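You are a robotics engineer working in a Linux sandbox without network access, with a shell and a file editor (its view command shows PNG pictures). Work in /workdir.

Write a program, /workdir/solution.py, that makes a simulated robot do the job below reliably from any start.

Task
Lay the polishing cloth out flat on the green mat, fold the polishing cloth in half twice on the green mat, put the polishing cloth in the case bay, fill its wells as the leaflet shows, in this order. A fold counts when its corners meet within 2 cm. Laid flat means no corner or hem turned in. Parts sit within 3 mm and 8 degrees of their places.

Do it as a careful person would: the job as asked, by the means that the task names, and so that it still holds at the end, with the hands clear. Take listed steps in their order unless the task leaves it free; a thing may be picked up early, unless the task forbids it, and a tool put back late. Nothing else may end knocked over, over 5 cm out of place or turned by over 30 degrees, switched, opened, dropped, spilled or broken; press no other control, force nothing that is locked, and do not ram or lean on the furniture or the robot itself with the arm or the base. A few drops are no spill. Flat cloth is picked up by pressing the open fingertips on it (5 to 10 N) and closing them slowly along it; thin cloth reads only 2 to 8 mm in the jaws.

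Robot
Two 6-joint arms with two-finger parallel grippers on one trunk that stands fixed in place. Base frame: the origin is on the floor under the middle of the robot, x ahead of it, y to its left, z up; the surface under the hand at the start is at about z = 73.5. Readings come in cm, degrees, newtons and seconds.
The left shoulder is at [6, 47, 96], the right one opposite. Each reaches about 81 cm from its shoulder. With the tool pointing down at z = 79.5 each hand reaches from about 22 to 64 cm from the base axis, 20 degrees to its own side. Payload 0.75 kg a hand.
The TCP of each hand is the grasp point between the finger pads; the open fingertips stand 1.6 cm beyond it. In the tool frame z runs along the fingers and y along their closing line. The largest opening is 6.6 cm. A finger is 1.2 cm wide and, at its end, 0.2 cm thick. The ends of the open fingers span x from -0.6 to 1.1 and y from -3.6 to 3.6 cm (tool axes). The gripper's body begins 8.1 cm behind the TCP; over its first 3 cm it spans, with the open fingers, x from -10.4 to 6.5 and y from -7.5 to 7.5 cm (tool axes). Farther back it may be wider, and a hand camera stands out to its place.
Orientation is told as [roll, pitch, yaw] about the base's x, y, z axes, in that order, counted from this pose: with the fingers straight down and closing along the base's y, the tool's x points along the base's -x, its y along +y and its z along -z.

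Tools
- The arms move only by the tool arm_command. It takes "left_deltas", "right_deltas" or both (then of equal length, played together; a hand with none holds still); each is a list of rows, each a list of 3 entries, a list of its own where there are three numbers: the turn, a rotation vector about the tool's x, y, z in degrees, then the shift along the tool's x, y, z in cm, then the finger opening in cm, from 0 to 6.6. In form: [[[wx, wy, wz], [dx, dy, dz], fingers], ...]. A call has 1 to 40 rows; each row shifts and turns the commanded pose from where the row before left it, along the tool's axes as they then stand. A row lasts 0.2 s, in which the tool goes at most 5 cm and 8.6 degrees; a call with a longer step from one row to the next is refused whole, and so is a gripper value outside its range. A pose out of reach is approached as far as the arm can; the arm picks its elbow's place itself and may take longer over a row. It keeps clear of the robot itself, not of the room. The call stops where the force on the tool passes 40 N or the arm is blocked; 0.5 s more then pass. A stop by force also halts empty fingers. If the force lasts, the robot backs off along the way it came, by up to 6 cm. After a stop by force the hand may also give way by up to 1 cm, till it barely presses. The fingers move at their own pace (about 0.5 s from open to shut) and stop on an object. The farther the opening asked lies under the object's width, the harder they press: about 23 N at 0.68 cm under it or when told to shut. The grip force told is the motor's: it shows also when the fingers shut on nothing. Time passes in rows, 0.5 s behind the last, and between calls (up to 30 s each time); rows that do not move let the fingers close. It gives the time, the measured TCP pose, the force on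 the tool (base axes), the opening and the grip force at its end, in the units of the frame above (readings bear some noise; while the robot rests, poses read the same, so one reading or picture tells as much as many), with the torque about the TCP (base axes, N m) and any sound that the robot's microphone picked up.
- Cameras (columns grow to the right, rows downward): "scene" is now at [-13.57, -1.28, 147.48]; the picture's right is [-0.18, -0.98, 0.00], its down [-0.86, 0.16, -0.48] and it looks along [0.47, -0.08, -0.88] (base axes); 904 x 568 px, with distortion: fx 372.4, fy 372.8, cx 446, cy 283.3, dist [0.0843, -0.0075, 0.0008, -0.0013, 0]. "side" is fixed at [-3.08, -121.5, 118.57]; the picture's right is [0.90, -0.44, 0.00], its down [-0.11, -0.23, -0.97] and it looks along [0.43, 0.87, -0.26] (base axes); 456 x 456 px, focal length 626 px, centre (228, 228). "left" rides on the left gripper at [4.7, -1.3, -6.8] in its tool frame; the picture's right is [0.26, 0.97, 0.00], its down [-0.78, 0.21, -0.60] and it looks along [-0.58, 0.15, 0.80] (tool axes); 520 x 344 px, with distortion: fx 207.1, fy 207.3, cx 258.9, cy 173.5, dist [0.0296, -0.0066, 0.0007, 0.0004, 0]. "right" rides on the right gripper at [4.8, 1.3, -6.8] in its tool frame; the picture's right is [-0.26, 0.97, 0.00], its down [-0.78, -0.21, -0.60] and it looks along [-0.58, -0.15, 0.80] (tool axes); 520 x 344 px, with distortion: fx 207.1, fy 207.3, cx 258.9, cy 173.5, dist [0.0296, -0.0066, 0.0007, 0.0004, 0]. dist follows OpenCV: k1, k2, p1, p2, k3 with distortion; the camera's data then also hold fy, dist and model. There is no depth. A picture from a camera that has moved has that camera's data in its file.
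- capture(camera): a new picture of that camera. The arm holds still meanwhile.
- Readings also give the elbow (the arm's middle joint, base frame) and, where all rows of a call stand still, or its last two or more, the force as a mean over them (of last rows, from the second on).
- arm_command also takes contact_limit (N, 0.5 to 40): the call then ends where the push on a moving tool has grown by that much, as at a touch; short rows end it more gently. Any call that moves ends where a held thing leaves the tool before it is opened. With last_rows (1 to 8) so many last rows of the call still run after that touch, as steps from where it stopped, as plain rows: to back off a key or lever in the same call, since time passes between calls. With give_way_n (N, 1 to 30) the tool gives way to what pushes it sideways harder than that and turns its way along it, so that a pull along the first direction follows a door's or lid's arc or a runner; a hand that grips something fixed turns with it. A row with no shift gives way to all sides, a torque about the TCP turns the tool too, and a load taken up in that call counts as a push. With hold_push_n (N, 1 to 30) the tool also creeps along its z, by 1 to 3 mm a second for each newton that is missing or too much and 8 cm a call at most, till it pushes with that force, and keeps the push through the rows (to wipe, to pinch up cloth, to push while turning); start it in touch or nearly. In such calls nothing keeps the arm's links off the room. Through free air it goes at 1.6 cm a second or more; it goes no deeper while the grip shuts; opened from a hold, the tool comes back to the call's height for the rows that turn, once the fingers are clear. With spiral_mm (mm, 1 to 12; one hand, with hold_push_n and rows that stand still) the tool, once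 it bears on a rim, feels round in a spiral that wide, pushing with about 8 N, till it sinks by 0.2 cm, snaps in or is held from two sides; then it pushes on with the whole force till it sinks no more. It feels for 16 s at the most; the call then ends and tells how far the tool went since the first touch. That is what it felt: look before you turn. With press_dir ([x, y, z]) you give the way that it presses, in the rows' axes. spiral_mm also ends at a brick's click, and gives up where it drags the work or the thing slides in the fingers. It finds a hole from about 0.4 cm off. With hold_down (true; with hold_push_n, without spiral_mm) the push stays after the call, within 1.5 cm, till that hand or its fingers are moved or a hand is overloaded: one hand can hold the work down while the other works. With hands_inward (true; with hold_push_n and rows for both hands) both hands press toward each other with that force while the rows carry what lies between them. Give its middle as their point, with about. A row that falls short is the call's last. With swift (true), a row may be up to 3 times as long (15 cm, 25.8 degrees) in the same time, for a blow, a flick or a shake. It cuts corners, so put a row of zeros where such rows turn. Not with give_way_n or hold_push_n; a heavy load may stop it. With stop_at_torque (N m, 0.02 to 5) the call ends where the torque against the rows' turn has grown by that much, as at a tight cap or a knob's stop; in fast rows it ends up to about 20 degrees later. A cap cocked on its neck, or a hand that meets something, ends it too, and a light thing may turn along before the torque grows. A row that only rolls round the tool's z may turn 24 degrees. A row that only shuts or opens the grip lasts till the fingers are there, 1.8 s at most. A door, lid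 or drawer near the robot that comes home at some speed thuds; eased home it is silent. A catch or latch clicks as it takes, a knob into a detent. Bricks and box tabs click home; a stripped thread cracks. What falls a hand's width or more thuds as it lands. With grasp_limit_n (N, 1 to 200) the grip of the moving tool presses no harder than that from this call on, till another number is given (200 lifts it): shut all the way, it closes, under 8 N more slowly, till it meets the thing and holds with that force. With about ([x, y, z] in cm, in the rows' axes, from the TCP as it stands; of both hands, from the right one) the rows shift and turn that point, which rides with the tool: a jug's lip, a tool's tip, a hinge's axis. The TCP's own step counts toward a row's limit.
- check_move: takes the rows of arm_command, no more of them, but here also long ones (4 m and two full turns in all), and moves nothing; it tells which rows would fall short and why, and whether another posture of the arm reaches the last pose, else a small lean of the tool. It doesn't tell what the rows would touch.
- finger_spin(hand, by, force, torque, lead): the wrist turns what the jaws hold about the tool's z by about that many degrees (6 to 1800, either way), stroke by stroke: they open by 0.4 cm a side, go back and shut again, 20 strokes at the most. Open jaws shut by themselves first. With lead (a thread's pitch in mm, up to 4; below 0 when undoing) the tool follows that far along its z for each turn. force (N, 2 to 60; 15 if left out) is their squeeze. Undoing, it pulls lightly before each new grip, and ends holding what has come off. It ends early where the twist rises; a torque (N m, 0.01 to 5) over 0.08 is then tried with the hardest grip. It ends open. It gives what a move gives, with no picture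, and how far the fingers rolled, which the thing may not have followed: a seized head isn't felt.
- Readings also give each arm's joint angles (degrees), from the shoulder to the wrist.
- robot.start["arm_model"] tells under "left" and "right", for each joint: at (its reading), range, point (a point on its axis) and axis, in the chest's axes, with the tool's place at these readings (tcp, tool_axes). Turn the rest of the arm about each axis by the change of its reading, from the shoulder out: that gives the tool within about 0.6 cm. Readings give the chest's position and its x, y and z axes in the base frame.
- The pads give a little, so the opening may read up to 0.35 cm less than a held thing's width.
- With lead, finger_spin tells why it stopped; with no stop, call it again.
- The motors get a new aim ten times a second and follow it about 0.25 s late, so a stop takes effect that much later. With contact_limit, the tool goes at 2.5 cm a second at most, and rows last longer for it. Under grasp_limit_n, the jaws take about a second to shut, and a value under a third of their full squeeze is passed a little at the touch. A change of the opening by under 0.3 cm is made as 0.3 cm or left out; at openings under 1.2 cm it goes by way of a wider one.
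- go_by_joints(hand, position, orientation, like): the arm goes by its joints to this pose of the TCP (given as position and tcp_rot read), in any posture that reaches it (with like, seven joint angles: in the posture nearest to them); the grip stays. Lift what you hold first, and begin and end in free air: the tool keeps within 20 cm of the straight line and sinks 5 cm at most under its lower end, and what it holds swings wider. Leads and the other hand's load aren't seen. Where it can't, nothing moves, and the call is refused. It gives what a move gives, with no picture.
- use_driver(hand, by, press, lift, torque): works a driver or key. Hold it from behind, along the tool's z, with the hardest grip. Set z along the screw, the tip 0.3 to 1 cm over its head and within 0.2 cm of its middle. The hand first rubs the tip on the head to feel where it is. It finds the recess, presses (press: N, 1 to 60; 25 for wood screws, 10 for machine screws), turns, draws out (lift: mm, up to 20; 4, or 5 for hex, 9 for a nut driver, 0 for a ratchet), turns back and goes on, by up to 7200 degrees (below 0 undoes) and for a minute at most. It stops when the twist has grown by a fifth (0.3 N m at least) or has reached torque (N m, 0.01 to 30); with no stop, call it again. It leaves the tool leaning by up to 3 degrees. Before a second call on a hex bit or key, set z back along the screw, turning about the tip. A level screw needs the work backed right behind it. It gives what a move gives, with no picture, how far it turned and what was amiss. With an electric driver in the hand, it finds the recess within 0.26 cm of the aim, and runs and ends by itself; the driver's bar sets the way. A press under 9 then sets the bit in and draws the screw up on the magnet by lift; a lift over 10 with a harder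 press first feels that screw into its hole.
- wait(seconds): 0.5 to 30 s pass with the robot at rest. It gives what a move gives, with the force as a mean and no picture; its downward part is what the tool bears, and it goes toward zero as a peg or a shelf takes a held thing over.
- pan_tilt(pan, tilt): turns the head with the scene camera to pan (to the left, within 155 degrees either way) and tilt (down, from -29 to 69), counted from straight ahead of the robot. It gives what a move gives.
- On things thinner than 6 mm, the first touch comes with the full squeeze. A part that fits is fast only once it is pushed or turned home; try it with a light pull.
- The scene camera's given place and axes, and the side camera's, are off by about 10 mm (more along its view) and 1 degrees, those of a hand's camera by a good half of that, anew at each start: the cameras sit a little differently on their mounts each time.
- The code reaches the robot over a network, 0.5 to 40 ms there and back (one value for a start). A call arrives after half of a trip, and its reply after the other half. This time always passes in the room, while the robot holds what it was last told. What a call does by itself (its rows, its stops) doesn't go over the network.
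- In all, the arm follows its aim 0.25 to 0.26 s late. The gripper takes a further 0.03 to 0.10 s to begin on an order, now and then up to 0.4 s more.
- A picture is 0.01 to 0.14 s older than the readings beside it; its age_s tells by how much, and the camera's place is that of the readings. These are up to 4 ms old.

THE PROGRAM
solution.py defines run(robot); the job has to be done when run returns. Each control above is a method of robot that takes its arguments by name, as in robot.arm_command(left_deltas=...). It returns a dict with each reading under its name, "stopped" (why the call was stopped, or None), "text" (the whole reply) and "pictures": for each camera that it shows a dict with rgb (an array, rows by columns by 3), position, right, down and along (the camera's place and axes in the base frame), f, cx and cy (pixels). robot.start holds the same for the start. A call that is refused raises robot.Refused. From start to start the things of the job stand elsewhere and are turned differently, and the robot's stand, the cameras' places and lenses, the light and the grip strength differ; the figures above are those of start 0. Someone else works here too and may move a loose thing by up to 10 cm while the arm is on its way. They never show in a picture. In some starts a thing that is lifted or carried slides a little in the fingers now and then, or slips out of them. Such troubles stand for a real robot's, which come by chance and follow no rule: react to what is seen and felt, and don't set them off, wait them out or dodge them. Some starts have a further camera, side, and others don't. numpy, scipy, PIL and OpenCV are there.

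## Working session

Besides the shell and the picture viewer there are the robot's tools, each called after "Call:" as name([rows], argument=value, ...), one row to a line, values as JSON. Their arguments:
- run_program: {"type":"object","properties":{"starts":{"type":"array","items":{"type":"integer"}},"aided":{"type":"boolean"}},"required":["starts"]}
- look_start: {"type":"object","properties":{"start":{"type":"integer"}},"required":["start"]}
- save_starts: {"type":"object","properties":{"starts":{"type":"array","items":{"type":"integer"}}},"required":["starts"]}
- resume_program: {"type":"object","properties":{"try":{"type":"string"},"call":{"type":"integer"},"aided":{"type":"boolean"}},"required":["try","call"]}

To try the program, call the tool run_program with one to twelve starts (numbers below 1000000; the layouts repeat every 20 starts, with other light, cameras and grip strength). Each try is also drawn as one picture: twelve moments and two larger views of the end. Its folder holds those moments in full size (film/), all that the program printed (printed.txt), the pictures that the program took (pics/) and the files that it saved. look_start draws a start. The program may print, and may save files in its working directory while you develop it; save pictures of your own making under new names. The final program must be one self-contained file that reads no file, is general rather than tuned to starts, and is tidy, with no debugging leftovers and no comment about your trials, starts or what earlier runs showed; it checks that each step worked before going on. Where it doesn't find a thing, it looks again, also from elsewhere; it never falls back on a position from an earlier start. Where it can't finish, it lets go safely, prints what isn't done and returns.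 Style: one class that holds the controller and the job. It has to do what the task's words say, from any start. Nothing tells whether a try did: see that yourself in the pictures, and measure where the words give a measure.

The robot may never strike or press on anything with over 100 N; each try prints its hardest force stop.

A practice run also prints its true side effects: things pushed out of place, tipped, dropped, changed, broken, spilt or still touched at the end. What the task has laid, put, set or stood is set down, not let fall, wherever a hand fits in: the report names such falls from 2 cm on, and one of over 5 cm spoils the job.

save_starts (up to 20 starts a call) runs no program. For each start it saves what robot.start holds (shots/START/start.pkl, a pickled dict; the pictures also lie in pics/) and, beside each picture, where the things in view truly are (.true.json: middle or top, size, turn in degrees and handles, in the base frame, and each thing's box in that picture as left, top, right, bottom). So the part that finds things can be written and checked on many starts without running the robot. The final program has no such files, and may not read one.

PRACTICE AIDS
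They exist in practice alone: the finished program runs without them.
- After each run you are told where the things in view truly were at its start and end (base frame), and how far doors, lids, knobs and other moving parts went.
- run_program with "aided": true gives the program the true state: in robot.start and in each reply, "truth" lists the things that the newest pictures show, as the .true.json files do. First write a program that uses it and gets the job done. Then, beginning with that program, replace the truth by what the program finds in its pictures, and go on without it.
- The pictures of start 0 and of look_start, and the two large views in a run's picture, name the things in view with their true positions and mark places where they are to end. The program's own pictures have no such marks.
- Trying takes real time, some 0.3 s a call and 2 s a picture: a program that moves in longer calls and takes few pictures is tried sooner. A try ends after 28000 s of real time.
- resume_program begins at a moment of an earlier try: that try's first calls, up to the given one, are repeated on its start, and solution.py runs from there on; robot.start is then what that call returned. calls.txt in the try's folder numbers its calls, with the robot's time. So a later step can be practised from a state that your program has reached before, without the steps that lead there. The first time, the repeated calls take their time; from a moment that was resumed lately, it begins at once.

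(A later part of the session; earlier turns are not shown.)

```bash
cd /workdir; cat src/60_parts_sight.py src/70_parts.py
```

```text
    # ------------------------------------------ seeing the case and the parts

    def colour_maps(self, camera):
        """For each colour of the parts and the case, how much each pixel has it; judged against the table's wood."""
        rgb = cv2.GaussianBlur(camera["rgb"], (0, 0), 0.6)
        red, blue = self.chroma(rgb)
        light = np.log(rgb[..., 1] + 4)
        wood = (abs(red - 0.08) < 0.08) & (abs(blue + 0.23) < 0.09) & (light > 4.4)
        for values, usual in ((red, 0.08), (blue, -0.23), (light, 5.0)):
            values -= np.median(values[wood]) if wood.sum() > 500 else usual
        lit, neutral = above(light, -2.2, 0.4), above(0.27, abs(red), 0.1)
        maps = {"red": above(red + blue, 0.4, 0.3) * above(red, 0.2, 0.15),
                "green": above(-red - blue, 0.35, 0.3) * above(0.15, blue, 0.1) * above(-red, 0.2, 0.15),
                "blue": above(blue - red, 0.6, 0.3) * above(blue, 0.2, 0.1),
                "yellow": above(-blue, 0.3, 0.3) * above(0.25, abs(red), 0.1) * above(light, -0.9, 0.3),
                "brown": above(red - blue, 0.09, 0.1) * above(-light, 0.2, 0.25) * above(0.3, abs(red), 0.1),
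                "cool": above(blue - red, 0.15, 0.15) * above(blue, 0.08, 0.08) * lit,
                "dark": above(-light, 0.7, 0.5) * neutral * above(blue, -0.2, 0.1)}
        maps["slate"] = np.maximum(maps["cool"] * neutral, maps["dark"])
        maps["grey"] = maps["cool"] * neutral * above(light, -0.4, 0.3)
        maps["plain"] = np.ones_like(light)
        if camera["name"] in HANDS:
            maps["plain"] -= self.behind_fingers(camera)
        return {colour: (values * maps["plain"]).astype(np.float32) for colour, values in maps.items()}

    def likeness(self, camera, maps, name, feet, axes):
        """How well a part with these feet and axes fits the picture: about 1 where it is, 0 elsewhere."""
        bands = [band for band in PARTS[name]["bands"] if band[3]]
        view = unit(camera["at"] - feet - axes * bands[-1][1] / 2)
        end_on = (view * axes).sum(-1)
        near = unit(view - axes * end_on[:, None] + 1e-6)
        frame = np.stack([near, np.cross(axes, near), axes * np.ones_like(near)], 1)
        side_on = np.sqrt(1 - end_on ** 2)
        total, weights = 0, 0

        def seen(colour, points):
            pixels = self.project(camera, feet[:, None] + np.array(points, float) @ frame)
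            return self.sample(maps[colour], pixels).mean(1), self.sample(maps["plain"], pixels).mean(1)

        def ring(radius, z, angles):
            return [toward(angle) * radius + UP * z for angle in angles]

        for low, high, radius, colour in bands:
            heights = low + (high - low) * vec(0.2, 0.5, 0.8)
            patches = [([p for z in heights for p in ring(radius, z, (-55, -15, 15, 55))],
                        [p for z in heights for p in ring(radius + 0.35, z, (-90, 90))], (high - low) * side_on)]
            if high == bands[-1][1]:
                patches.append((ring(radius - 0.2, high, range(0, 360, 30)) + ring(radius / 2, high, range(0, 360, 90)),
                                ring(radius + 0.35, high, range(90, 271, 20)), 1.6 * radius * np.maximum(end_on, 0)))
            if low == 0:
                patches.append((ring(radius, 0.25, (-45, -15, 15, 45)), ring(radius + 0.4, -0.1, (-45, -15, 15, 45)), 0.6))
            for inside, outside, size in patches:
                (match, shown), (spill, _) = seen(colour, inside), seen(colour, outside)
                weight = size * (2 if high == bands[-1][1] else 1)
                total, weights = total + weight * (match - spill * shown), weights + weight * (0.3 + 0.7 * shown)
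        return total / weights

    def search_part(self, camera, maps, name, feet, axis=UP):
        """The likeliest of these feet, refined, and its likeness."""
        for step in (0.25, 0.06, None):
            scores = self.likeness(camera, maps, name, feet, axis)
            foot = feet[scores > scores.max() - 0.01].mean(0) if step is None else feet[scores.argmax()]
            if step:
                feet = foot + grid(5 * step, 5 * step, step)
        return foot, scores.max()

    def in_case(self, x, y, z=CASE_Z):
        return at_height(self.case + self.case_axes @ vec(x, y, 0), z)

    def search_case(self, camera, maps, centres, yaws):
        """The likeliest of these places of the case by its grey block of wells: (likeness, centre, yaw)."""
        wells = np.array([part["well"] for part in PARTS.values()])
        block = vec(0, -9.8, 0) + grid(9.45, 4.65, 1.55)
        block = block[(norm(block[:, None, :2] - wells[:, :2]) - wells[:, 2]).min(1) > 0.35]
        around = vec(0, -9.8, 0) + grid(10.8, 6, 1.2)
        around = around[(around[:, 0] > 10.5) | (abs(around[:, 1] + 9.8) > 5.5)]
        holes = np.array([vec(x, y, 0) + toward(angle) * radius / 2 for x, y, radius in wells for angle in (0, 120, 240)])
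        options = []
        for yaw in yaws:
            grey = [self.sample(maps["grey"], self.project(camera, centres[:, None] + points @ turn(UP * yaw).T)).mean(1)
                    for points in (block, around, holes)]
            scores = grey[0] - 0.7 * grey[1] - 0.5 * grey[2]
            options.append((scores.max(), centres[scores > scores.max() - 0.005].mean(0), yaw))
        return max(options, key=lambda option: option[0])

    def case_edges(self, camera, focus=None):
        """The rims of the empty wells and of their block; the well of the part named as focus counts most."""
        def grey(colours):
            red, blue = self.chroma(colours)
            return (abs(red) < 0.16) & (blue > -0.1) & (blue < 0.25) & (colours[..., 1] > 50)

        def hole(inside, outside):
            return 1.0 * (grey(outside) & (outside[..., 1] > 1.2 * inside[..., 1]) & (abs(self.chroma(inside)[0]) < 0.25))

        def near_side(inside, outside):
            return 1.0 * (grey(inside) & grey(outside) & (inside[..., 1] > 1.12 * outside[..., 1] + 4))

        def far_side(inside, outside):
            return 1.0 * (grey(inside) & (inside[..., 1] > 80) & ((inside[..., 1] > 1.2 * outside[..., 1])
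                          | (self.chroma(inside)[1] - self.chroma(outside)[1] > 0.12)))

        def rim(inside, outside):
            return 1.0 * ((outside[..., 1] > 1.5 * inside[..., 1]) & (self.chroma(outside)[1] < -0.1))

        edges = []
        for name in (name for name in PARTS if name not in self.seated):
            x, y, radius = PARTS[name]["well"]
            out = np.array([toward(angle) for angle in range(0, 360, 3 if name == focus else 12)])
            edges.append((self.in_case(x, y, FLOOR_Z + WELL_DEPTH) + out * radius, np.cross(UP, out), out, hole))
        for start, end, count in (((10, -15), (10, -4.6), 14), ((10, -4.6), (-10, -4.6), 22), ((-10, -4.6), (-10, -15), 14),
                                  ((-10, -15), (10, -15), 22), ((10, -4.6), (10, 15), 14)):
            strength, z = (rim, CASE_Z + 0.2) if end[1] > 0 else (far_side, CASE_Z)
            start, end = self.in_case(*start, z), self.in_case(*end, z)
            if (camera["at"] - start) @ unit(np.cross(end - start, UP)) > 1:
                strength = near_side
            along = np.tile(end - start, (count, 1))
            edges.append((start + along * np.linspace(0.04, 0.96, count)[:, None], along, np.cross(along, UP), strength))
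        return edges

    def covered(self, camera, places):
        """The pixels that the fingers and the parts at {name: (foot, axis)} cover."""
        covered = self.behind_fingers(camera) if camera["name"] in HANDS else np.zeros(camera["rgb"].shape[:2], np.uint8)
        for name, (foot, axis) in places.items():
            across = unit(np.cross(axis, vec(1, 0.1, 0.2)))
            ring = np.array([turn(axis * angle) @ across for angle in range(0, 360, 30)])
            for low, high, radius, _ in PARTS[name]["bands"]:
                points = np.concatenate([foot + axis * z + ring * (radius + 0.08) for z in (low, high)])
                if name in self.seated:
                    points[:, 2] = np.maximum(points[:, 2], CASE_Z)
                if ((points - camera["at"]) @ camera["axes"][:, 2]).min() > 1:
                    pixels = np.clip(self.project(camera, points), -999, 1999).astype(np.int32)
                    cv2.fillConvexPoly(covered, cv2.convexHull(pixels), 1)
        return covered

    def seat(self, name):
        """Where a part's foot stands in its well."""
        return self.in_case(*PARTS[name]["well"][:2], FLOOR_Z)

    def seats(self):
        return {name: (self.seat(name), UP) for name in self.seated}

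    def fit_to_case(self, camera, widths, spread, held=None):
        """The change that puts the camera right by the case's edges, and how many points on them show."""
        places = self.seats()
        if held:
            point, axes = self.pose_behind(camera)
            places[held] = (point + axes @ self.held[0], axes @ self.held[1])
        plain = 1 - self.covered(camera, places)
        change, seen = self.fit_camera(dict(camera, rgb=camera["rgb"] * plain[..., None]),
                                       self.case_edges(camera, held), widths, spread)
        return change, seen.sum()

    def find_case(self, camera, maps, centres, yaws):
        """Look for the case at these places; False if it does not show."""
        likeness, centre, yaw = self.search_case(camera, maps, centres, yaws)
        if likeness < 0.3:
            return False
        self.case, self.case_axes = centre, turn(UP * yaw)
        change, seen = self.fit_to_case(camera, (5, 3, 2), vec(3, 3, 0, 0, 0, 3))
        if seen >= 30:
            back = turn(-UP * change[5])
            self.case = at_height(camera["at"] + back @ (centre - camera["at"] - change[:3]), CASE_Z)
            self.case_axes = back @ self.case_axes
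        self.trace("case %.2f seen %d %s yaw %.1f" % (likeness, seen, self.case - self.mat, rotvec(self.case_axes)[2]), [])
        return True

    def survey(self, held=None):
        """Find the case and the parts that stand on the table; False if the case does not show."""
        self.park()
        camera = self.look("scene")
        maps = self.colour_maps(camera)
        if not self.find_case(camera, maps, self.on_mat(5, -38, CASE_Z) + grid(14, 16, 0.8), range(-40, 41, 5)):
            return False
        feet = self.on_mat(-2, -34, TABLE_Z) + grid(22, 32, 0.5)
        feet = feet[(np.abs((feet - self.case) @ self.case_axes)[:, :2] > vec(10.5, 15.5)).any(1)]
        self.places = self.seats()
        for name in (name for name in PARTS if name not in self.seated + [held]):
            plain = 1 - self.covered(camera, self.places)
            foot, likeness = self.search_part(camera, {colour: m * plain for colour, m in maps.items()}, name, feet)
            self.trace("%s %.2f %s" % (name, likeness, foot - self.mat), [])
            if likeness > 0.4:
                self.places[name] = (foot, UP)
        return True

    def fit_held(self, camera, name):
        """Find how the part sits between the fingers, from the edges of its rings; False if they do not show."""
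        view = dict(camera, at=self.mount["right"][0], axes=self.mount["right"][1])
        rgb = cv2.GaussianBlur(camera["rgb"], (0, 0), 1)
        level = cv2.GaussianBlur(rgb, (0, 0), 5).mean(-1, keepdims=True) + 12
        gx, gy = (cv2.Sobel(rgb, -1, *order, scale=1 / 8) / level for order in ((1, 0), (0, 1)))
        slopes = np.stack([(gy * gy).mean(-1), -2 * (gx * gy).mean(-1), (gx * gx).mean(-1)], -1)
        foot, axis = self.held
        near = unit(np.cross(axis, np.cross(view["at"] - foot, axis)))
        frame = np.stack([near, np.cross(axis, near), axis])
        arcs = [(z, radius, angle) for z, radius, half in PARTS[name]["rings"]
                for angle in np.linspace(-half, half, 20)]
        weights = np.array([2.0 if z == 0 or half == 180 else 1 for z, _, half in PARTS[name]["rings"]]).repeat(20)
        points = foot + np.array([toward(angle) * radius + UP * z for z, radius, angle in arcs]) @ frame
        along = np.array([toward(angle + 90) for _, _, angle in arcs]) @ frame
        u, v = unit(self.project(view, points + along * 1e-2) - self.project(view, points)).T
        change = np.zeros(4)
        for halves, counts in (((1.2, 0, 1.6, 24), (25, 1, 17, 17)), ((0.15, 0.1, 0.3, 3), (7, 5, 7, 7)),
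                               ((0.05, 0.04, 0.1, 1), (5, 5, 5, 5))):
            steps = np.meshgrid(*(np.linspace(-half, half, count) for half, count in zip(halves, counts)))
            changes = change + np.stack(steps, -1).reshape(-1, 4)
            moved = points @ turn(changes[:, 3:] * vec(0, -1, 0)) + changes[:, None, :3]
            pixels = self.project(view, moved)
            slope = np.sqrt(np.abs((self.sample(slopes, pixels) * np.stack([u * u, u * v, v * v], -1)).sum(-1)))
            slope[:, :20] *= above(pixels[:, 30, 1] - pixels[:, 10, 1], 4, 2)[:, None]  # the ring over it may hide the foot
            scores = slope / (slope + 0.05) @ weights / weights.sum()
            best = (scores - 0.02 * np.minimum(norm(changes / vec(0.5, 0.2, 0.5, 2.5)), 8)).argmax()
            change = changes[best]
        self.trace("held %.2f change %s" % (scores[best], change), [])
        if scores[best] > 0.42:
            tilt = turn(vec(0, change[3], 0))
            self.held = (tilt @ foot + change[:3], tilt @ axis)
        return scores[best] > 0.42

    def place_by_case(self):
        """Look at the case with the right hand to learn that arm's error there; False if it does not show."""
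        for x, y, z in ((-13, -8, 90), (-15, -3, 93), (-11, -13, 88)):
            point = self.in_case(x, y, z)
            axes = self.leaning("right", point, 0)
            if axes is not None:
                self.approach({"right": (point, axes)}, None)
                if self.look_at_case((18, 9, 4, 2), (1, 1, 0.6, 1.5, 1.5, 2)):
                    return True
        return False

    def look_at_case(self, widths, spread, held=None):
        """Learn the right arm's error anew from the case in its hand's picture; False if too little of it shows."""
        camera = self.look("right")
        if held:
            self.fit_held(camera, held)
        change, seen = self.fit_to_case(camera, widths, vec(*spread), held)
        self.trace("case seen %d change %s" % (seen, change), [])
        self.last_camera = self.moved(camera, change)
        if seen >= 25:
            self.note_arm_error("right", camera["read"], self.pose_behind(self.moved(camera, change)))
        return seen >= 25

    # ------------------------------------------------------ filling the wells

    @staticmethod
    def tips_on(name, foot, axes):
        """Where the fingertips are when a tool with these axes holds a part that stands at foot."""
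        return foot + UP * (PARTS[name]["grip"] + 0.8 * -axes[2, 2]) + axes[:, 2] * 0.8

    @staticmethod
    def width_of(name):
        return 2 * max(radius for _, _, radius, _ in PARTS[name]["bands"])

    def grasp_axes(self, name, foot, lean, spare):
        """The tool's axes, with this lean, that hold the part at foot best clear of the others; or None."""
        options = []
        for change in range(-100, 101, 10):
            axes = tool_axes(self.bearing("right", foot) + change, lean)
            tips = self.tips_on(name, foot, axes)
            if all(self.reaches("right", tips + UP * z, axes) for z in (-1, 4)):
                room = self.clearance(tips, axes, self.width_of(name) + spare, [name])
                options.append((min(room, spare / 2) - abs(change) / 100, axes))
        return max(options, key=lambda option: option[0])[1] if options else None

    def part_from_hand(self, name, reach):
        """Place a part anew by the right hand's picture; False if it is not within reach of where it was."""
        camera = self.look("right")
        foot, likeness = self.search_part(camera, self.colour_maps(camera), name,
                                          self.places[name][0] + grid(reach, reach, 0.3))
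        self.trace("%s seen %.2f moved %s" % (name, likeness, foot - self.places[name][0]), [])
        if likeness > 0.4:
            self.places[name] = (foot, UP)
        return likeness > 0.4

    def take_part(self, name):
        """Grip a standing part with the lean that its well needs, and lift it; False if it is not held."""
        hand, part = "right", PARTS[name]
        lean = next((lean for lean in range(0, 46, 3) if self.grasp_axes(name, self.seat(name) + UP, lean, 1) is not None), None)
        axes = None if lean is None else self.grasp_axes(name, self.places[name][0], lean, 2)
        if axes is None:
            return False
        over = part["bands"][-1][1] - part["grip"] + 1.6
        opening = self.width_of(name) + 2

        def tips(height):
            return self.tips_on(name, self.places[name][0], axes) + UP * height

        self.approach({hand: (at_height(tips(0), TRAVEL_Z - 2), axes)}, OPEN)
        if not self.part_from_hand(name, 4):
            return False
        self.move(hand, tips(over + 0.8), axes, opening)
        self.steer({hand: (tips(over), axes)})
        if not self.part_from_hand(name, 1.5):
            return False
        for height in np.r_[np.arange(over - 0.5, 0.3, -1.1), 0.2, 0]:
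            self.steer({hand: (tips(height), axes)})
        self.trace("at part, off %s" % (self.pose(hand)[0] - tips(0)), [hand])
        self.grip({hand: [0, 0, 0]})
        point, turned = self.pose(hand)
        foot, upright = turned.T @ (self.places[name][0] - point), turned.T @ UP
        upright = unit(upright * vec(1, 0, 1))
        self.held = (foot * vec(1, 0, 1), upright)
        self.move(hand, at_height(self.aim(hand)[0], TRAVEL_Z - 3 + part["grip"]), step=2.5)
        self.trace("lifted", [hand])
        del self.places[name]
        self.lean = lean
        return self.holds_part(name)

    def holds_part(self, name):
        if self.reading["right_opening"] < self.width_of(name) * 0.6:
            self.held = None
        return self.held is not None

    def held_place(self):
        point, axes = self.pose("right")
        return point + axes @ self.held[0], axes @ self.held[1]

    def holding_pose(self, foot, axes):
        """The hand's pose, near these axes, that holds the part upright with its foot there."""
        axis = axes @ self.held[1]
        axes = turn(unit(np.cross(axis, UP)) * np.degrees(np.arccos(np.clip(axis[2], -1, 1)))) @ axes
        return foot - axes @ self.held[0], axes

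    def hold_over(self, seat, heights, axes):
        for height in heights:
            self.steer({"right": self.holding_pose(seat + UP * (WELL_DEPTH + height), axes)})

    def lower_into(self, seat):
        """Lower the held part into its well till it meets something; gives how high over its seat it then is.

        The joints stick and slip under small corrections but repeat a whole stroke well, so the stroke
        is rehearsed over the well till it ends at its middle, and only then carried through.
        """
        hand, mark = "right", seat + UP * (WELL_DEPTH + 0.55)
        end, axes = self.aim(hand)
        end = end + mark - self.held_place()[0]
        out = self.bearing(hand, seat)
        aside = UP * 2.4 - toward(out) * 0.9 + toward(out + 90) * 1.1

        def stroke(depth):
            self.play(self.route([{hand: (point, axes, None)} for point in
                                  (end + UP * 2, end + aside, end + aside, end + UP * 1.6, end - UP * depth)], 0.55))

        log = []
        for count in range(6):
            stroke(0)
            miss = self.held_place()[0] - mark
            log.append("%s F%.0f" % (miss.round(2), self.reading["right_ft_force"][2]))
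            end = end - miss * (1 if count < 2 else 0.6)
            if norm(miss[:2]) < 0.08 and count:
                break
        free, end = self.reading[hand + "_ft_force"][2], end - toward(out) * 0.14  # the wrist trails outward
        stroke(1.1)
        for count in range(11):
            miss, push = self.held_place()[0] - seat, self.reading[hand + "_ft_force"][2] - free
            log.append("%s F%.0f" % (miss.round(2), self.reading["right_ft_force"][2]))
            on_rim = miss[2] > WELL_DEPTH - 0.45
            if count > 4 if on_rim else push > 7:
                break
            shift = UP * np.clip((push - 4) / 12, -0.3, 0.3) - unit(at_height(miss, 0)) * 0.25 if on_rim else -UP * 0.4
            self.move(hand, self.aim(hand)[0] + shift)
        self.trace("lowered " + " ".join(log), [])
        return self.held_place()[0][2] - seat[2]

    def aim_at_well(self, name):
        """Bring the held part down over its well, looking three times; False if it is lost or the case does not show."""
        hand, seat = "right", self.seat(name)
        axes = self.grasp_axes(name, seat + UP, self.lean, 1.2)
        if axes is None:
            return False
        point = at_height(self.holding_pose(seat, axes)[0], TRAVEL_Z - 3 + PARTS[name]["grip"]) - toward(yaw_of(axes)) * 2
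        high = self.leaning(hand, point, yaw_of(axes), self.lean)
        self.approach({hand: (point, axes if high is None else high)}, 0)
        if not (self.holds_part(name) and self.look_at_case((16, 8, 3, 2), (1, 1, 0.5, 1.2, 1.2, 1.5), name)):
            return False
        self.debug(name, "high")
        self.move(hand, *self.holding_pose(seat + UP * (WELL_DEPTH + 6), axes), step=2)
        self.hold_over(seat, (5, 4.5), axes)
        if not self.look_at_case((7, 3, 2), (0.5, 0.5, 0.15, 0.3, 0.3, 0.7), name):
            return False
        self.hold_over(seat, (3.3, 2.4), axes)
        seen = self.look_at_case((3, 2), (0.2, 0.2, 0, 0, 0, 0.3), name)
        self.debug(name, "low")
        return seen and self.holds_part(name)

    def insert_part(self, name):
        """Stand the held part in its well and let go; False if it is lost or does not go in."""
        for _ in range(8):
            if self.aim_at_well(name) and self.lower_into(self.seat(name)) < 0.8 and self.holds_part(name):
                self.release_part()
                return True
            if not self.holds_part(name):
                self.release_part()
                return False
            self.move("right", at_height(self.aim("right")[0], TRAVEL_Z - 2 + PARTS[name]["grip"]), step=1.5)
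            self.survey(name)
        return False

    def release_part(self):
        hand = "right"
        self.grip({hand: [self.reading[hand + "_opening"] + 1.3] * 2})
        self.held = None
        start, turned = self.pose(hand)
        for height in (0.5, 1.5, 3, 5):
            self.steer({hand: (start + UP * height, turned)})
        self.move(hand, self.aim(hand)[0] + UP * 4)
```

```bash
cd /workdir; cat src/20_cams.py src/90_job.py; cat tmp/exp_c.py
```

```text
    # --------------------------------------------------------------- cameras

    @staticmethod
    def camera_of(picture):
        u, _, v = np.linalg.svd(np.array([picture["right"], picture["down"], picture["along"]], float).T)
        lens = np.array([[picture["f"], 0, picture["cx"]], [0, picture.get("fy", picture["f"]), picture["cy"]],
                         [0, 0, 1.0]])
        return {"at": np.array(picture["position"], float), "axes": u @ v, "lens": lens,
                "dist": np.array(picture.get("dist", np.zeros(5)), float),
                "rgb": np.asarray(picture["rgb"], np.float32)}

    @staticmethod
    def moved(camera, change):
        """The camera shifted and turned by six numbers; it turns about its pivot if it has one."""
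        rotation, pivot = turn(change[3:6]), camera.get("pivot", camera["at"])
        return dict(camera, at=pivot + rotation @ (camera["at"] - pivot) + change[:3], axes=rotation @ camera["axes"])

    @staticmethod
    def project(camera, points):
        local = (points - camera["at"]) @ camera["axes"]
        depth = np.maximum(local[..., 2], 1e-3)
        x, y = local[..., 0] / depth, local[..., 1] / depth
        k1, k2, p1, p2 = camera["dist"][:4]
        r2 = np.minimum(x * x + y * y, 4)
        scale = 1 + k1 * r2 + k2 * r2 * r2
        plane = np.stack([x * scale + 2 * p1 * x * y + p2 * (r2 + 2 * x * x),
                          y * scale + 2 * p2 * x * y + p1 * (r2 + 2 * y * y)], -1)
        return plane * np.diag(camera["lens"])[:2] + camera["lens"][:2, 2]

    @staticmethod
    def on_plane(camera, pixels, z):
        flat = cv2.undistortPoints(np.array(pixels, float).reshape(-1, 1, 2), camera["lens"], camera["dist"])
        rays = np.c_[flat[:, 0], np.ones(len(flat))] @ camera["axes"].T
        return camera["at"] + rays * ((z - camera["at"][2]) / rays[:, 2])[:, None]

    @staticmethod
    def sample(image, pixels):
        pixels = np.clip(pixels, -9, 9999).astype(np.float32)
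        return cv2.remap(image, pixels[..., 0], pixels[..., 1], cv2.INTER_LINEAR, borderValue=0)

    @staticmethod
    def chroma(rgb):
        """Log ratios of red and of blue to green."""
        log = np.log(rgb + 4)
        return log[..., 0] - log[..., 1], log[..., 2] - log[..., 1]

    def look(self, name):
        """A new picture with the best known pose of its camera."""
        camera = self.camera_of(self.robot.capture(camera=name)["pictures"][name])
        camera["rgb"] *= self.gains[name].astype(np.float32)
        camera["name"] = name
        if name == "scene":
            return self.moved(camera, self.head_error)
        offset, axes = self.told_mount[name]
        tool = camera["axes"] @ axes.T
        camera["read"] = (camera["at"] - tool @ offset, tool)
        return self.mounted(camera, self.true_pose(name, *camera["read"]))

    def mounted(self, camera, pose):
        offset, axes = self.mount[camera["name"]]
        return dict(camera, at=pose[0] + pose[1] @ offset, axes=pose[1] @ axes)

    def pose_behind(self, camera):
        """The pose of the hand that carries this camera."""
        offset, axes = self.mount[camera["name"]]
        tool = camera["axes"] @ axes.T
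        return camera["at"] - tool @ offset, tool

    def edge_hits(self, camera, points, outward, width, strength):
        """Search across model edges, width pixels to each side.

        strength(inside, outside) rates the colours on both sides of a place.
        Gives the best pixels, the edges' normals in the picture and the ratings.
        """
        pixels = self.project(camera, points)
        normals = unit(self.project(camera, points + outward * 1e-2) - pixels)
        steps = np.arange(-width - 2, width + 2.01, 0.25)
        lines = pixels[:, None] + normals[:, None] * steps[None, :, None]
        colours = self.sample(cv2.GaussianBlur(camera["rgb"], (0, 0), 0.7), lines)
        rating = strength(colours[:, :-16], colours[:, 16:]) * (colours.sum(-1).min(1) > 0)[:, None]
        peak = rating * np.abs(colours[:, 11:-5] - colours[:, 5:-11]).sum(-1)
        rows, best = np.arange(len(points)), peak.argmax(1)
        return lines[rows, best + 8], normals, rating[rows, best]

    def fit_camera(self, camera, edges, widths, spread):
        """Correct a camera's pose on known edges: a list of (points, along, outward, strength).

        spread tells how far each of the six numbers may be off, 0 for none.
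        Gives the change, and for each point whether it was seen in its place.
        """
        points, along = (np.concatenate([edge[i] for edge in edges]) for i in (0, 1))
        change, seen = np.zeros(6), np.zeros(len(points), bool)
        for width in widths:
            guess = self.moved(camera, change)
            found = [self.edge_hits(guess, p, out, width, strength) for p, _, out, strength in edges]
            hits, _, rating = (np.concatenate(column) for column in zip(*found))
            good = rating > 0
            if good.sum() < 12:
                return change, np.zeros(len(points), bool)
            tangent = unit(self.project(guess, points + along * 1e-2) - self.project(guess, points))
            across = tangent[:, ::-1] * vec(1, -1)

            def misses(x):
                return ((self.project(self.moved(camera, x), points) - hits) * across).sum(1)

            def costs(x, scale):
                off = misses(x * spread)[good] / max(scale, 0.5)
                return np.r_[np.sign(off) * np.sqrt(np.log1p(off ** 2)), x / 2]

            for scale in (width / 3, width / 8):
                change = spread * least_squares(costs, change / np.maximum(spread, 1e-9), args=(scale,), max_nfev=15).x
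            seen = good & (np.abs(misses(change)) < 1.2)
        return change, seen

    # ----------------------------------------------------------- calibration

    @staticmethod
    def finger_edges(opening):
        """Points on the fingertips' outline as the hand's camera sees it, with tangents and normals."""
        points, along, outward = [], [], []
        for side in (1, -1):
            front, back = vec(0.486, opening / 2, 0), vec(-0.486, opening / 2 - 0.01, -0.02)
            rim = front + vec(0, 0.19, 0)
            for a, b, out in ((front, back, vec(0, -1, 0)), (rim, rim + vec(0.62, 1.27, -3), vec(1, 0, 0.2)),
                              (back, back + vec(-1.09, 0.31, -3), vec(-0.3, -1, 0))):
                mirror = vec(1, side, 1)
                points += [(a + (b - a) * f) * mirror for f in np.linspace(0.15, 0.85, 8)]
                along += [(b - a) * mirror] * 8
                outward += [out * mirror] * 8
        return np.array(points), np.array(along), np.array(outward)

    def calibrate_mount(self, camera):
        """Find where a hand's camera sits from its view of the open fingers."""
        hand = camera["name"]
        view = dict(camera, at=self.told_mount[hand][0], axes=self.told_mount[hand][1])
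        points, along, outward = self.finger_edges(self.reading[hand + "_opening"])
        normals = unit(self.project(view, points + outward * 1e-2) - self.project(view, points))
        light = cv2.GaussianBlur(np.log(view["rgb"][..., 1] + 25), (0, 0), 2)
        axis = np.arange(-2.2, 2.21, 0.17)
        shifts = np.stack(np.meshgrid(axis, axis, axis), -1).reshape(-1, 3)
        pixels = self.project(view, points[None] - shifts[:, None])
        contrast = self.sample(light, pixels + 3 * normals) - self.sample(light, pixels - 3 * normals)
        view["at"] = view["at"] + shifts[np.clip(contrast, 0, 0.6).mean(1).argmax()]

        def brighter(inside, outside):
            return 1.0 * (outside[..., 1] > 1.25 * inside[..., 1] + 4)

        change, seen = self.fit_camera(view, [(points, along, outward, brighter)], (6, 3, 2),
                                       vec(1, 1, 1, 0.2, 0.2, 0.2))
        if seen.mean() < 0.7:
            return False
        view = self.moved(view, change)
        self.mount[hand] = (view["at"], view["axes"])
        return True

    def on_mat(self, x, y, z=MAT_Z):
        return at_height(self.mat + self.mat_axes @ vec(x, y, 0), z)

    def mat_edges(self):
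        def green_to_wood(inside, outside):
            red, blue = self.chroma(outside)
            return 1.0 * ((self.chroma(inside)[0] < -0.22) & (inside[..., 1] > 35) & (red > -0.14) & (red < 0.26)
                          & (blue < -0.06) & (outside[..., 0] > 1.35 * inside[..., 0]))

        edges = []
        for angle in (0, 90, 180, 270):
            out, along = self.mat_axes @ toward(angle), self.mat_axes @ toward(angle + 90)
            points = self.mat + out * MAT / 2 + along * np.linspace(-17.5, 17.5, 30)[:, None]
            edges.append((points, np.tile(along, (30, 1)), np.tile(out, (30, 1)), green_to_wood))
        return edges

    def fit_to_mat(self, camera, widths, spread):
        """The change that puts the camera right by the mat's edges, or None if too few show."""
        change, seen = self.fit_camera(camera, self.mat_edges(), widths, spread)
        sides = np.sort(seen.reshape(4, -1).sum(1))
        return change if sides[1] >= 7 and sides.sum() >= 45 else None

    def balance_colours(self, camera):
        """Set a camera's gains so that the mat has its known colour."""
        grid = np.array([[self.on_mat(x, y) for x in range(-16, 17, 2)] for y in range(-16, 17, 2)])
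        colours = self.sample(camera["rgb"], self.project(camera, grid)).reshape(-1, 3)
        colours = colours[(self.chroma(colours)[0] < -0.25) & (colours[:, 1] > 55)]
        if len(colours) > 30:
            gains = vec(71, 114, 94) / np.median(colours, 0)
            self.gains[camera["name"]] = self.gains[camera["name"]] * gains / gains[1]

    def find_mat(self, camera):
        red, _ = self.chroma(cv2.GaussianBlur(camera["rgb"], (0, 0), 1.2))
        green = (red < -0.27) & (camera["rgb"][..., 1] > camera["rgb"][..., 2]) & (camera["rgb"][..., 1] > 45)
        green = cv2.morphologyEx(green.astype(np.uint8), cv2.MORPH_OPEN, np.ones((3, 3), np.uint8))
        outlines = cv2.findContours(green, cv2.RETR_EXTERNAL, cv2.CHAIN_APPROX_NONE)[0]
        for outline in sorted(outlines, key=cv2.contourArea, reverse=True)[:3]:
            points = self.on_plane(camera, outline[:, 0], MAT_Z)[:, :2].astype(np.float32)
            centre, size, angle = cv2.minAreaRect(points)
            if max(abs(s - MAT) for s in size) < 4:
                self.mat, self.mat_axes = at_height(centre, MAT_Z), turn(UP * wrap(angle, 90))
                return True
        return False

    def calibrate_head(self):
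        """Find the mat and set the scene camera right by it."""
        for pan, tilt in ((0, 48), (15, 44), (-15, 52)):
            self.reading = self.robot.pan_tilt(pan=pan, tilt=tilt)
            camera = self.look("scene")
            if self.find_mat(camera):
                change = self.fit_to_mat(camera, (6, 3, 2), vec(1, 1, 1, 0.7, 0.7, 1.5))
                if change is not None:
                    self.head_error = change
                    self.balance_colours(self.moved(camera, change))
                    return True
        return False

    def calibrate_arm(self, hand):
        """Look at the mat from two places to learn the camera's mount and the arm's error."""
        side = SIDE[hand]
        mounted = False
        for x, y, z, yaw in ((-12, 9, 25, -30), (3, 15, 25, -90), (-13, 12, 20, -60), (-8, 14, 30, -45)):
            point = self.on_mat(x, y * side, TABLE_Z + z)
            axes = self.leaning(hand, point, yaw * side)
            if axes is None:
                continue
            self.move(hand, point, axes, OPEN, 4.8, rest=2)
            camera = self.look(hand)
            mounted = mounted or self.calibrate_mount(camera)
            camera = self.mounted(camera, self.true_pose(hand, *camera["read"]))
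            change = self.fit_to_mat(camera, (26, 12, 5, 2), vec(1, 1, 0.7, 3, 3, 3)) if mounted else None
            if change is not None:
                camera = self.moved(camera, change)
                self.note_arm_error(hand, camera["read"], self.pose_behind(camera))
                if len(self.arm_errors[hand]) == 1:
                    self.balance_colours(camera)
                else:
                    break
        self.park(hand)
        return bool(self.arm_errors[hand])

    # ---------------------------------------------------------------- the job

    @staticmethod
    def is_strip(sight):
        return 410 < sight["area"] < 464 and sight["sides"][0] < 16.3 and 28.5 < sight["sides"][1] < 31.2

    @staticmethod
    def is_square(sight, lenience=0):
        """Whether the twice folded cloth has the outline that it has only where its corners meet."""
        return (212 - 4 * lenience < sight["area"] < 245 and sight["sides"][1] < 16.1 + 0.3 * lenience
                and sight["waves"] < 1.7 + 0.5 * lenience)

    def cloth_in_bay(self):
        if not self.survey():
            return False
        bay = self.in_case(*BAY[:2], FLOOR_Z)
        outline = self.cloth_outline(self.look("scene"), bay, FLOOR_Z + 0.6)
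        if outline is None:
            return False
        local = (outline[0] - bay) @ self.case_axes
        area = cv2.contourArea(local[:, :2].astype(np.float32))
        self.trace("R in bay: area %.0f from %s to %s" % (area, local.min(0)[:2], local.max(0)[:2]), [])
        return area > 120 and np.percentile(np.abs(local[:, :2]).max(1), 90) < 10.4

    def attempt(self, step, sight):
        """Do one step with the cloth, lay down what is still held and look at the outcome."""
        step(sight)
        self.put_down()
        return self.see_cloth()

    def do_cloth(self):
        """Lay the cloth flat, fold it twice and stow it; what goes wrong is tried again, if need be from the start."""
        for count in range(7):
            sight = self.lay_flat()
            if sight is None:
                return False
            self.done, self.fold_heading = [STEPS[0]], -90
            sight = self.attempt(self.fold_once, sight)
            for _ in range(4):
                if sight and self.is_strip(sight):
                    sight = self.attempt(self.fold_again, sight)
            for _ in range(3):
                if sight and self.is_square(sight, count // 2):
                    self.done = STEPS[:2]
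                    sight = self.attempt(self.stow_cloth, sight)
                    if self.cloth_in_bay():
                        self.done = STEPS[:3]
                        return True
            if sight and 0.75 * np.prod(sight["sides"]) < sight["area"] < 500:
                self.unfold(sight)
        return False

    def fill_well(self, name):
        for _ in range(4):
            if self.survey() and name in self.places and self.take_part(name) and self.insert_part(name):
                self.seated.append(name)
                return True
            if self.held:
                return False
        return False

    def work(self):
        self.park()
        if not (self.calibrate_head() and all(map(self.calibrate_arm, HANDS)) and self.survey()):
            return
        if not self.do_cloth():
            return
        for name in PARTS:
            if not self.fill_well(name):
                return
import sys; sys.path.insert(0,'/workdir')
from dev import *
from dev import print
import traceback
class X(Dev):
    LIMIT=240
    across=0
    def see_cloth(s):
        if s.robot.clock>s.LIMIT and len(s.done)<1: raise RuntimeError('time')
        s.sight=super().see_cloth(); return s.sight
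    def is_flat(s,sight,lenience=0):
        r=super().is_flat(sight,lenience)
        if r: report(s,'flat %s'%r,sight)
        return r
    def trace(s,tag,hands):
        super().trace(tag,hands)
        if tag.startswith('hang '): s.span=tag.split()[1]
    def draw_out(s,sight): print('R draw'); return super().draw_out(sight)
    def unfold(s,sight): print('R unfold'); return super().unfold(sight)
    def lay_out(s,c,way): s.span='-'; r=super().lay_out(c,way); print('R',('AB'[int(r>0)] if r else 'AB'[int(way>0)]+'-fail')+'@%.0f%s/%s'%(s.robot.clock,'(b)' if r and r!=way else '',s.span)); return r
    def spread_sides(s,sight): print('R spread'); return super().spread_sides(sight)
    def pull_corners(s,sight): print('R pull'); return super().pull_corners(sight)
    def attempt(s,step,sight):
        res=[]; r=super().attempt(lambda x:res.append(step(x)),sight); n=step.__name__
        print('R',n,res[0],r and 'a%.0f %s w%.1f'%(r['area'],np.round(r['sides'],1),r['waves']),'t=%.0f'%s.robot.clock)
        if s.corners() is None: return r
        if n=='fold_once' and r: strip_report(s,r)
        if n=='fold_again' and res[0]: square_report(s,s.across)
        return r
    def cloth_in_bay(s):
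        r=super().cloth_in_bay(); s.snap('bay'); s.bay(r); return r
    def bay(s,r):
        c=s.corners(); b=s.in_case(*BAY[:2])
        if c is not None: print('R bay',r,((c-b)@s.case_axes)[:,:2].mean(0).round(1),'z',(c[:,2]-FLOOR_Z).round(1),'SPREAD %.2f'%norm(c[:,None]-c[None]).max())
    def release_part(s):
        super().release_part(); cam=s.look('right')
        pickle.dump((s.name,dict(cam,rgb=np.clip(cam['rgb'],0,255).astype(np.uint8)),{k:v for k,v in s.__dict__.items() if k not in('robot','last_camera','sight') and not callable(v)},s.robot.truth),open(f'rel_{len(glob.glob("rel_*.pkl")):02d}.pkl','wb'))
    def fill_well(s,name):
        s.name=name; s.LIMIT=1e9; t=s.robot.clock; r=super().fill_well(name); s.park(); cam=s.snap(name)
        c=s.thing('optics care case'); ts=[t for t in s.robot.truth if t['name']==(name if 'filter' not in name else 'colour filter')]
        tt=min(ts,key=lambda t:norm((np.array(t['centre'])+s.offset()-s.seat(name))[:2])) if ts else None
        print('R part',name,r,'%.0fs'%(s.robot.clock-t),'true foot',tt and (tt['foot_top_z'][0],tt['tilt']))
        return r
class Y(X):
    watch=False
    def take_strip(s,sight): s.watch=True; return super().take_strip(sight)
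    def let_go(s,*a,**k): s.watch=False; return super().let_go(*a,**k)
    def peek(s,tag):
        if not s.watch or tag=='down': return
        for h in HANDS: s.shot(h,'%d %s %s %.2f'%(START,tag,h[0],s.reading[h+'_opening']),half=100)
    def do_cloth(s):
        try: s.cloth()
        except RuntimeError: print('R timeout')
        return True
    def cloth(s):
        s.done=[]; sight=s.lay_flat()
        s.done,s.fold_heading=[STEPS[0]],-90
        sight=s.attempt(s.fold_once,sight)
        if s.is_strip(sight): sight=s.attempt(s.fold_again,sight)
        if sight['area']<300:
            s.attempt(s.stow_cloth,sight); s.cloth_in_bay()
            p=s.in_case(0,2,FLOOR_Z+16); s.approach({'right':(p,s.leaning('right',p,60))},OPEN); save_pic(s,s.look('right'),'bay')
def run(robot):
    s=Dev(robot); s.__class__=Y
    try: s.work()
    except Exception: print(traceback.format_exc())
    finally: s.held=None; s.look_away()
```

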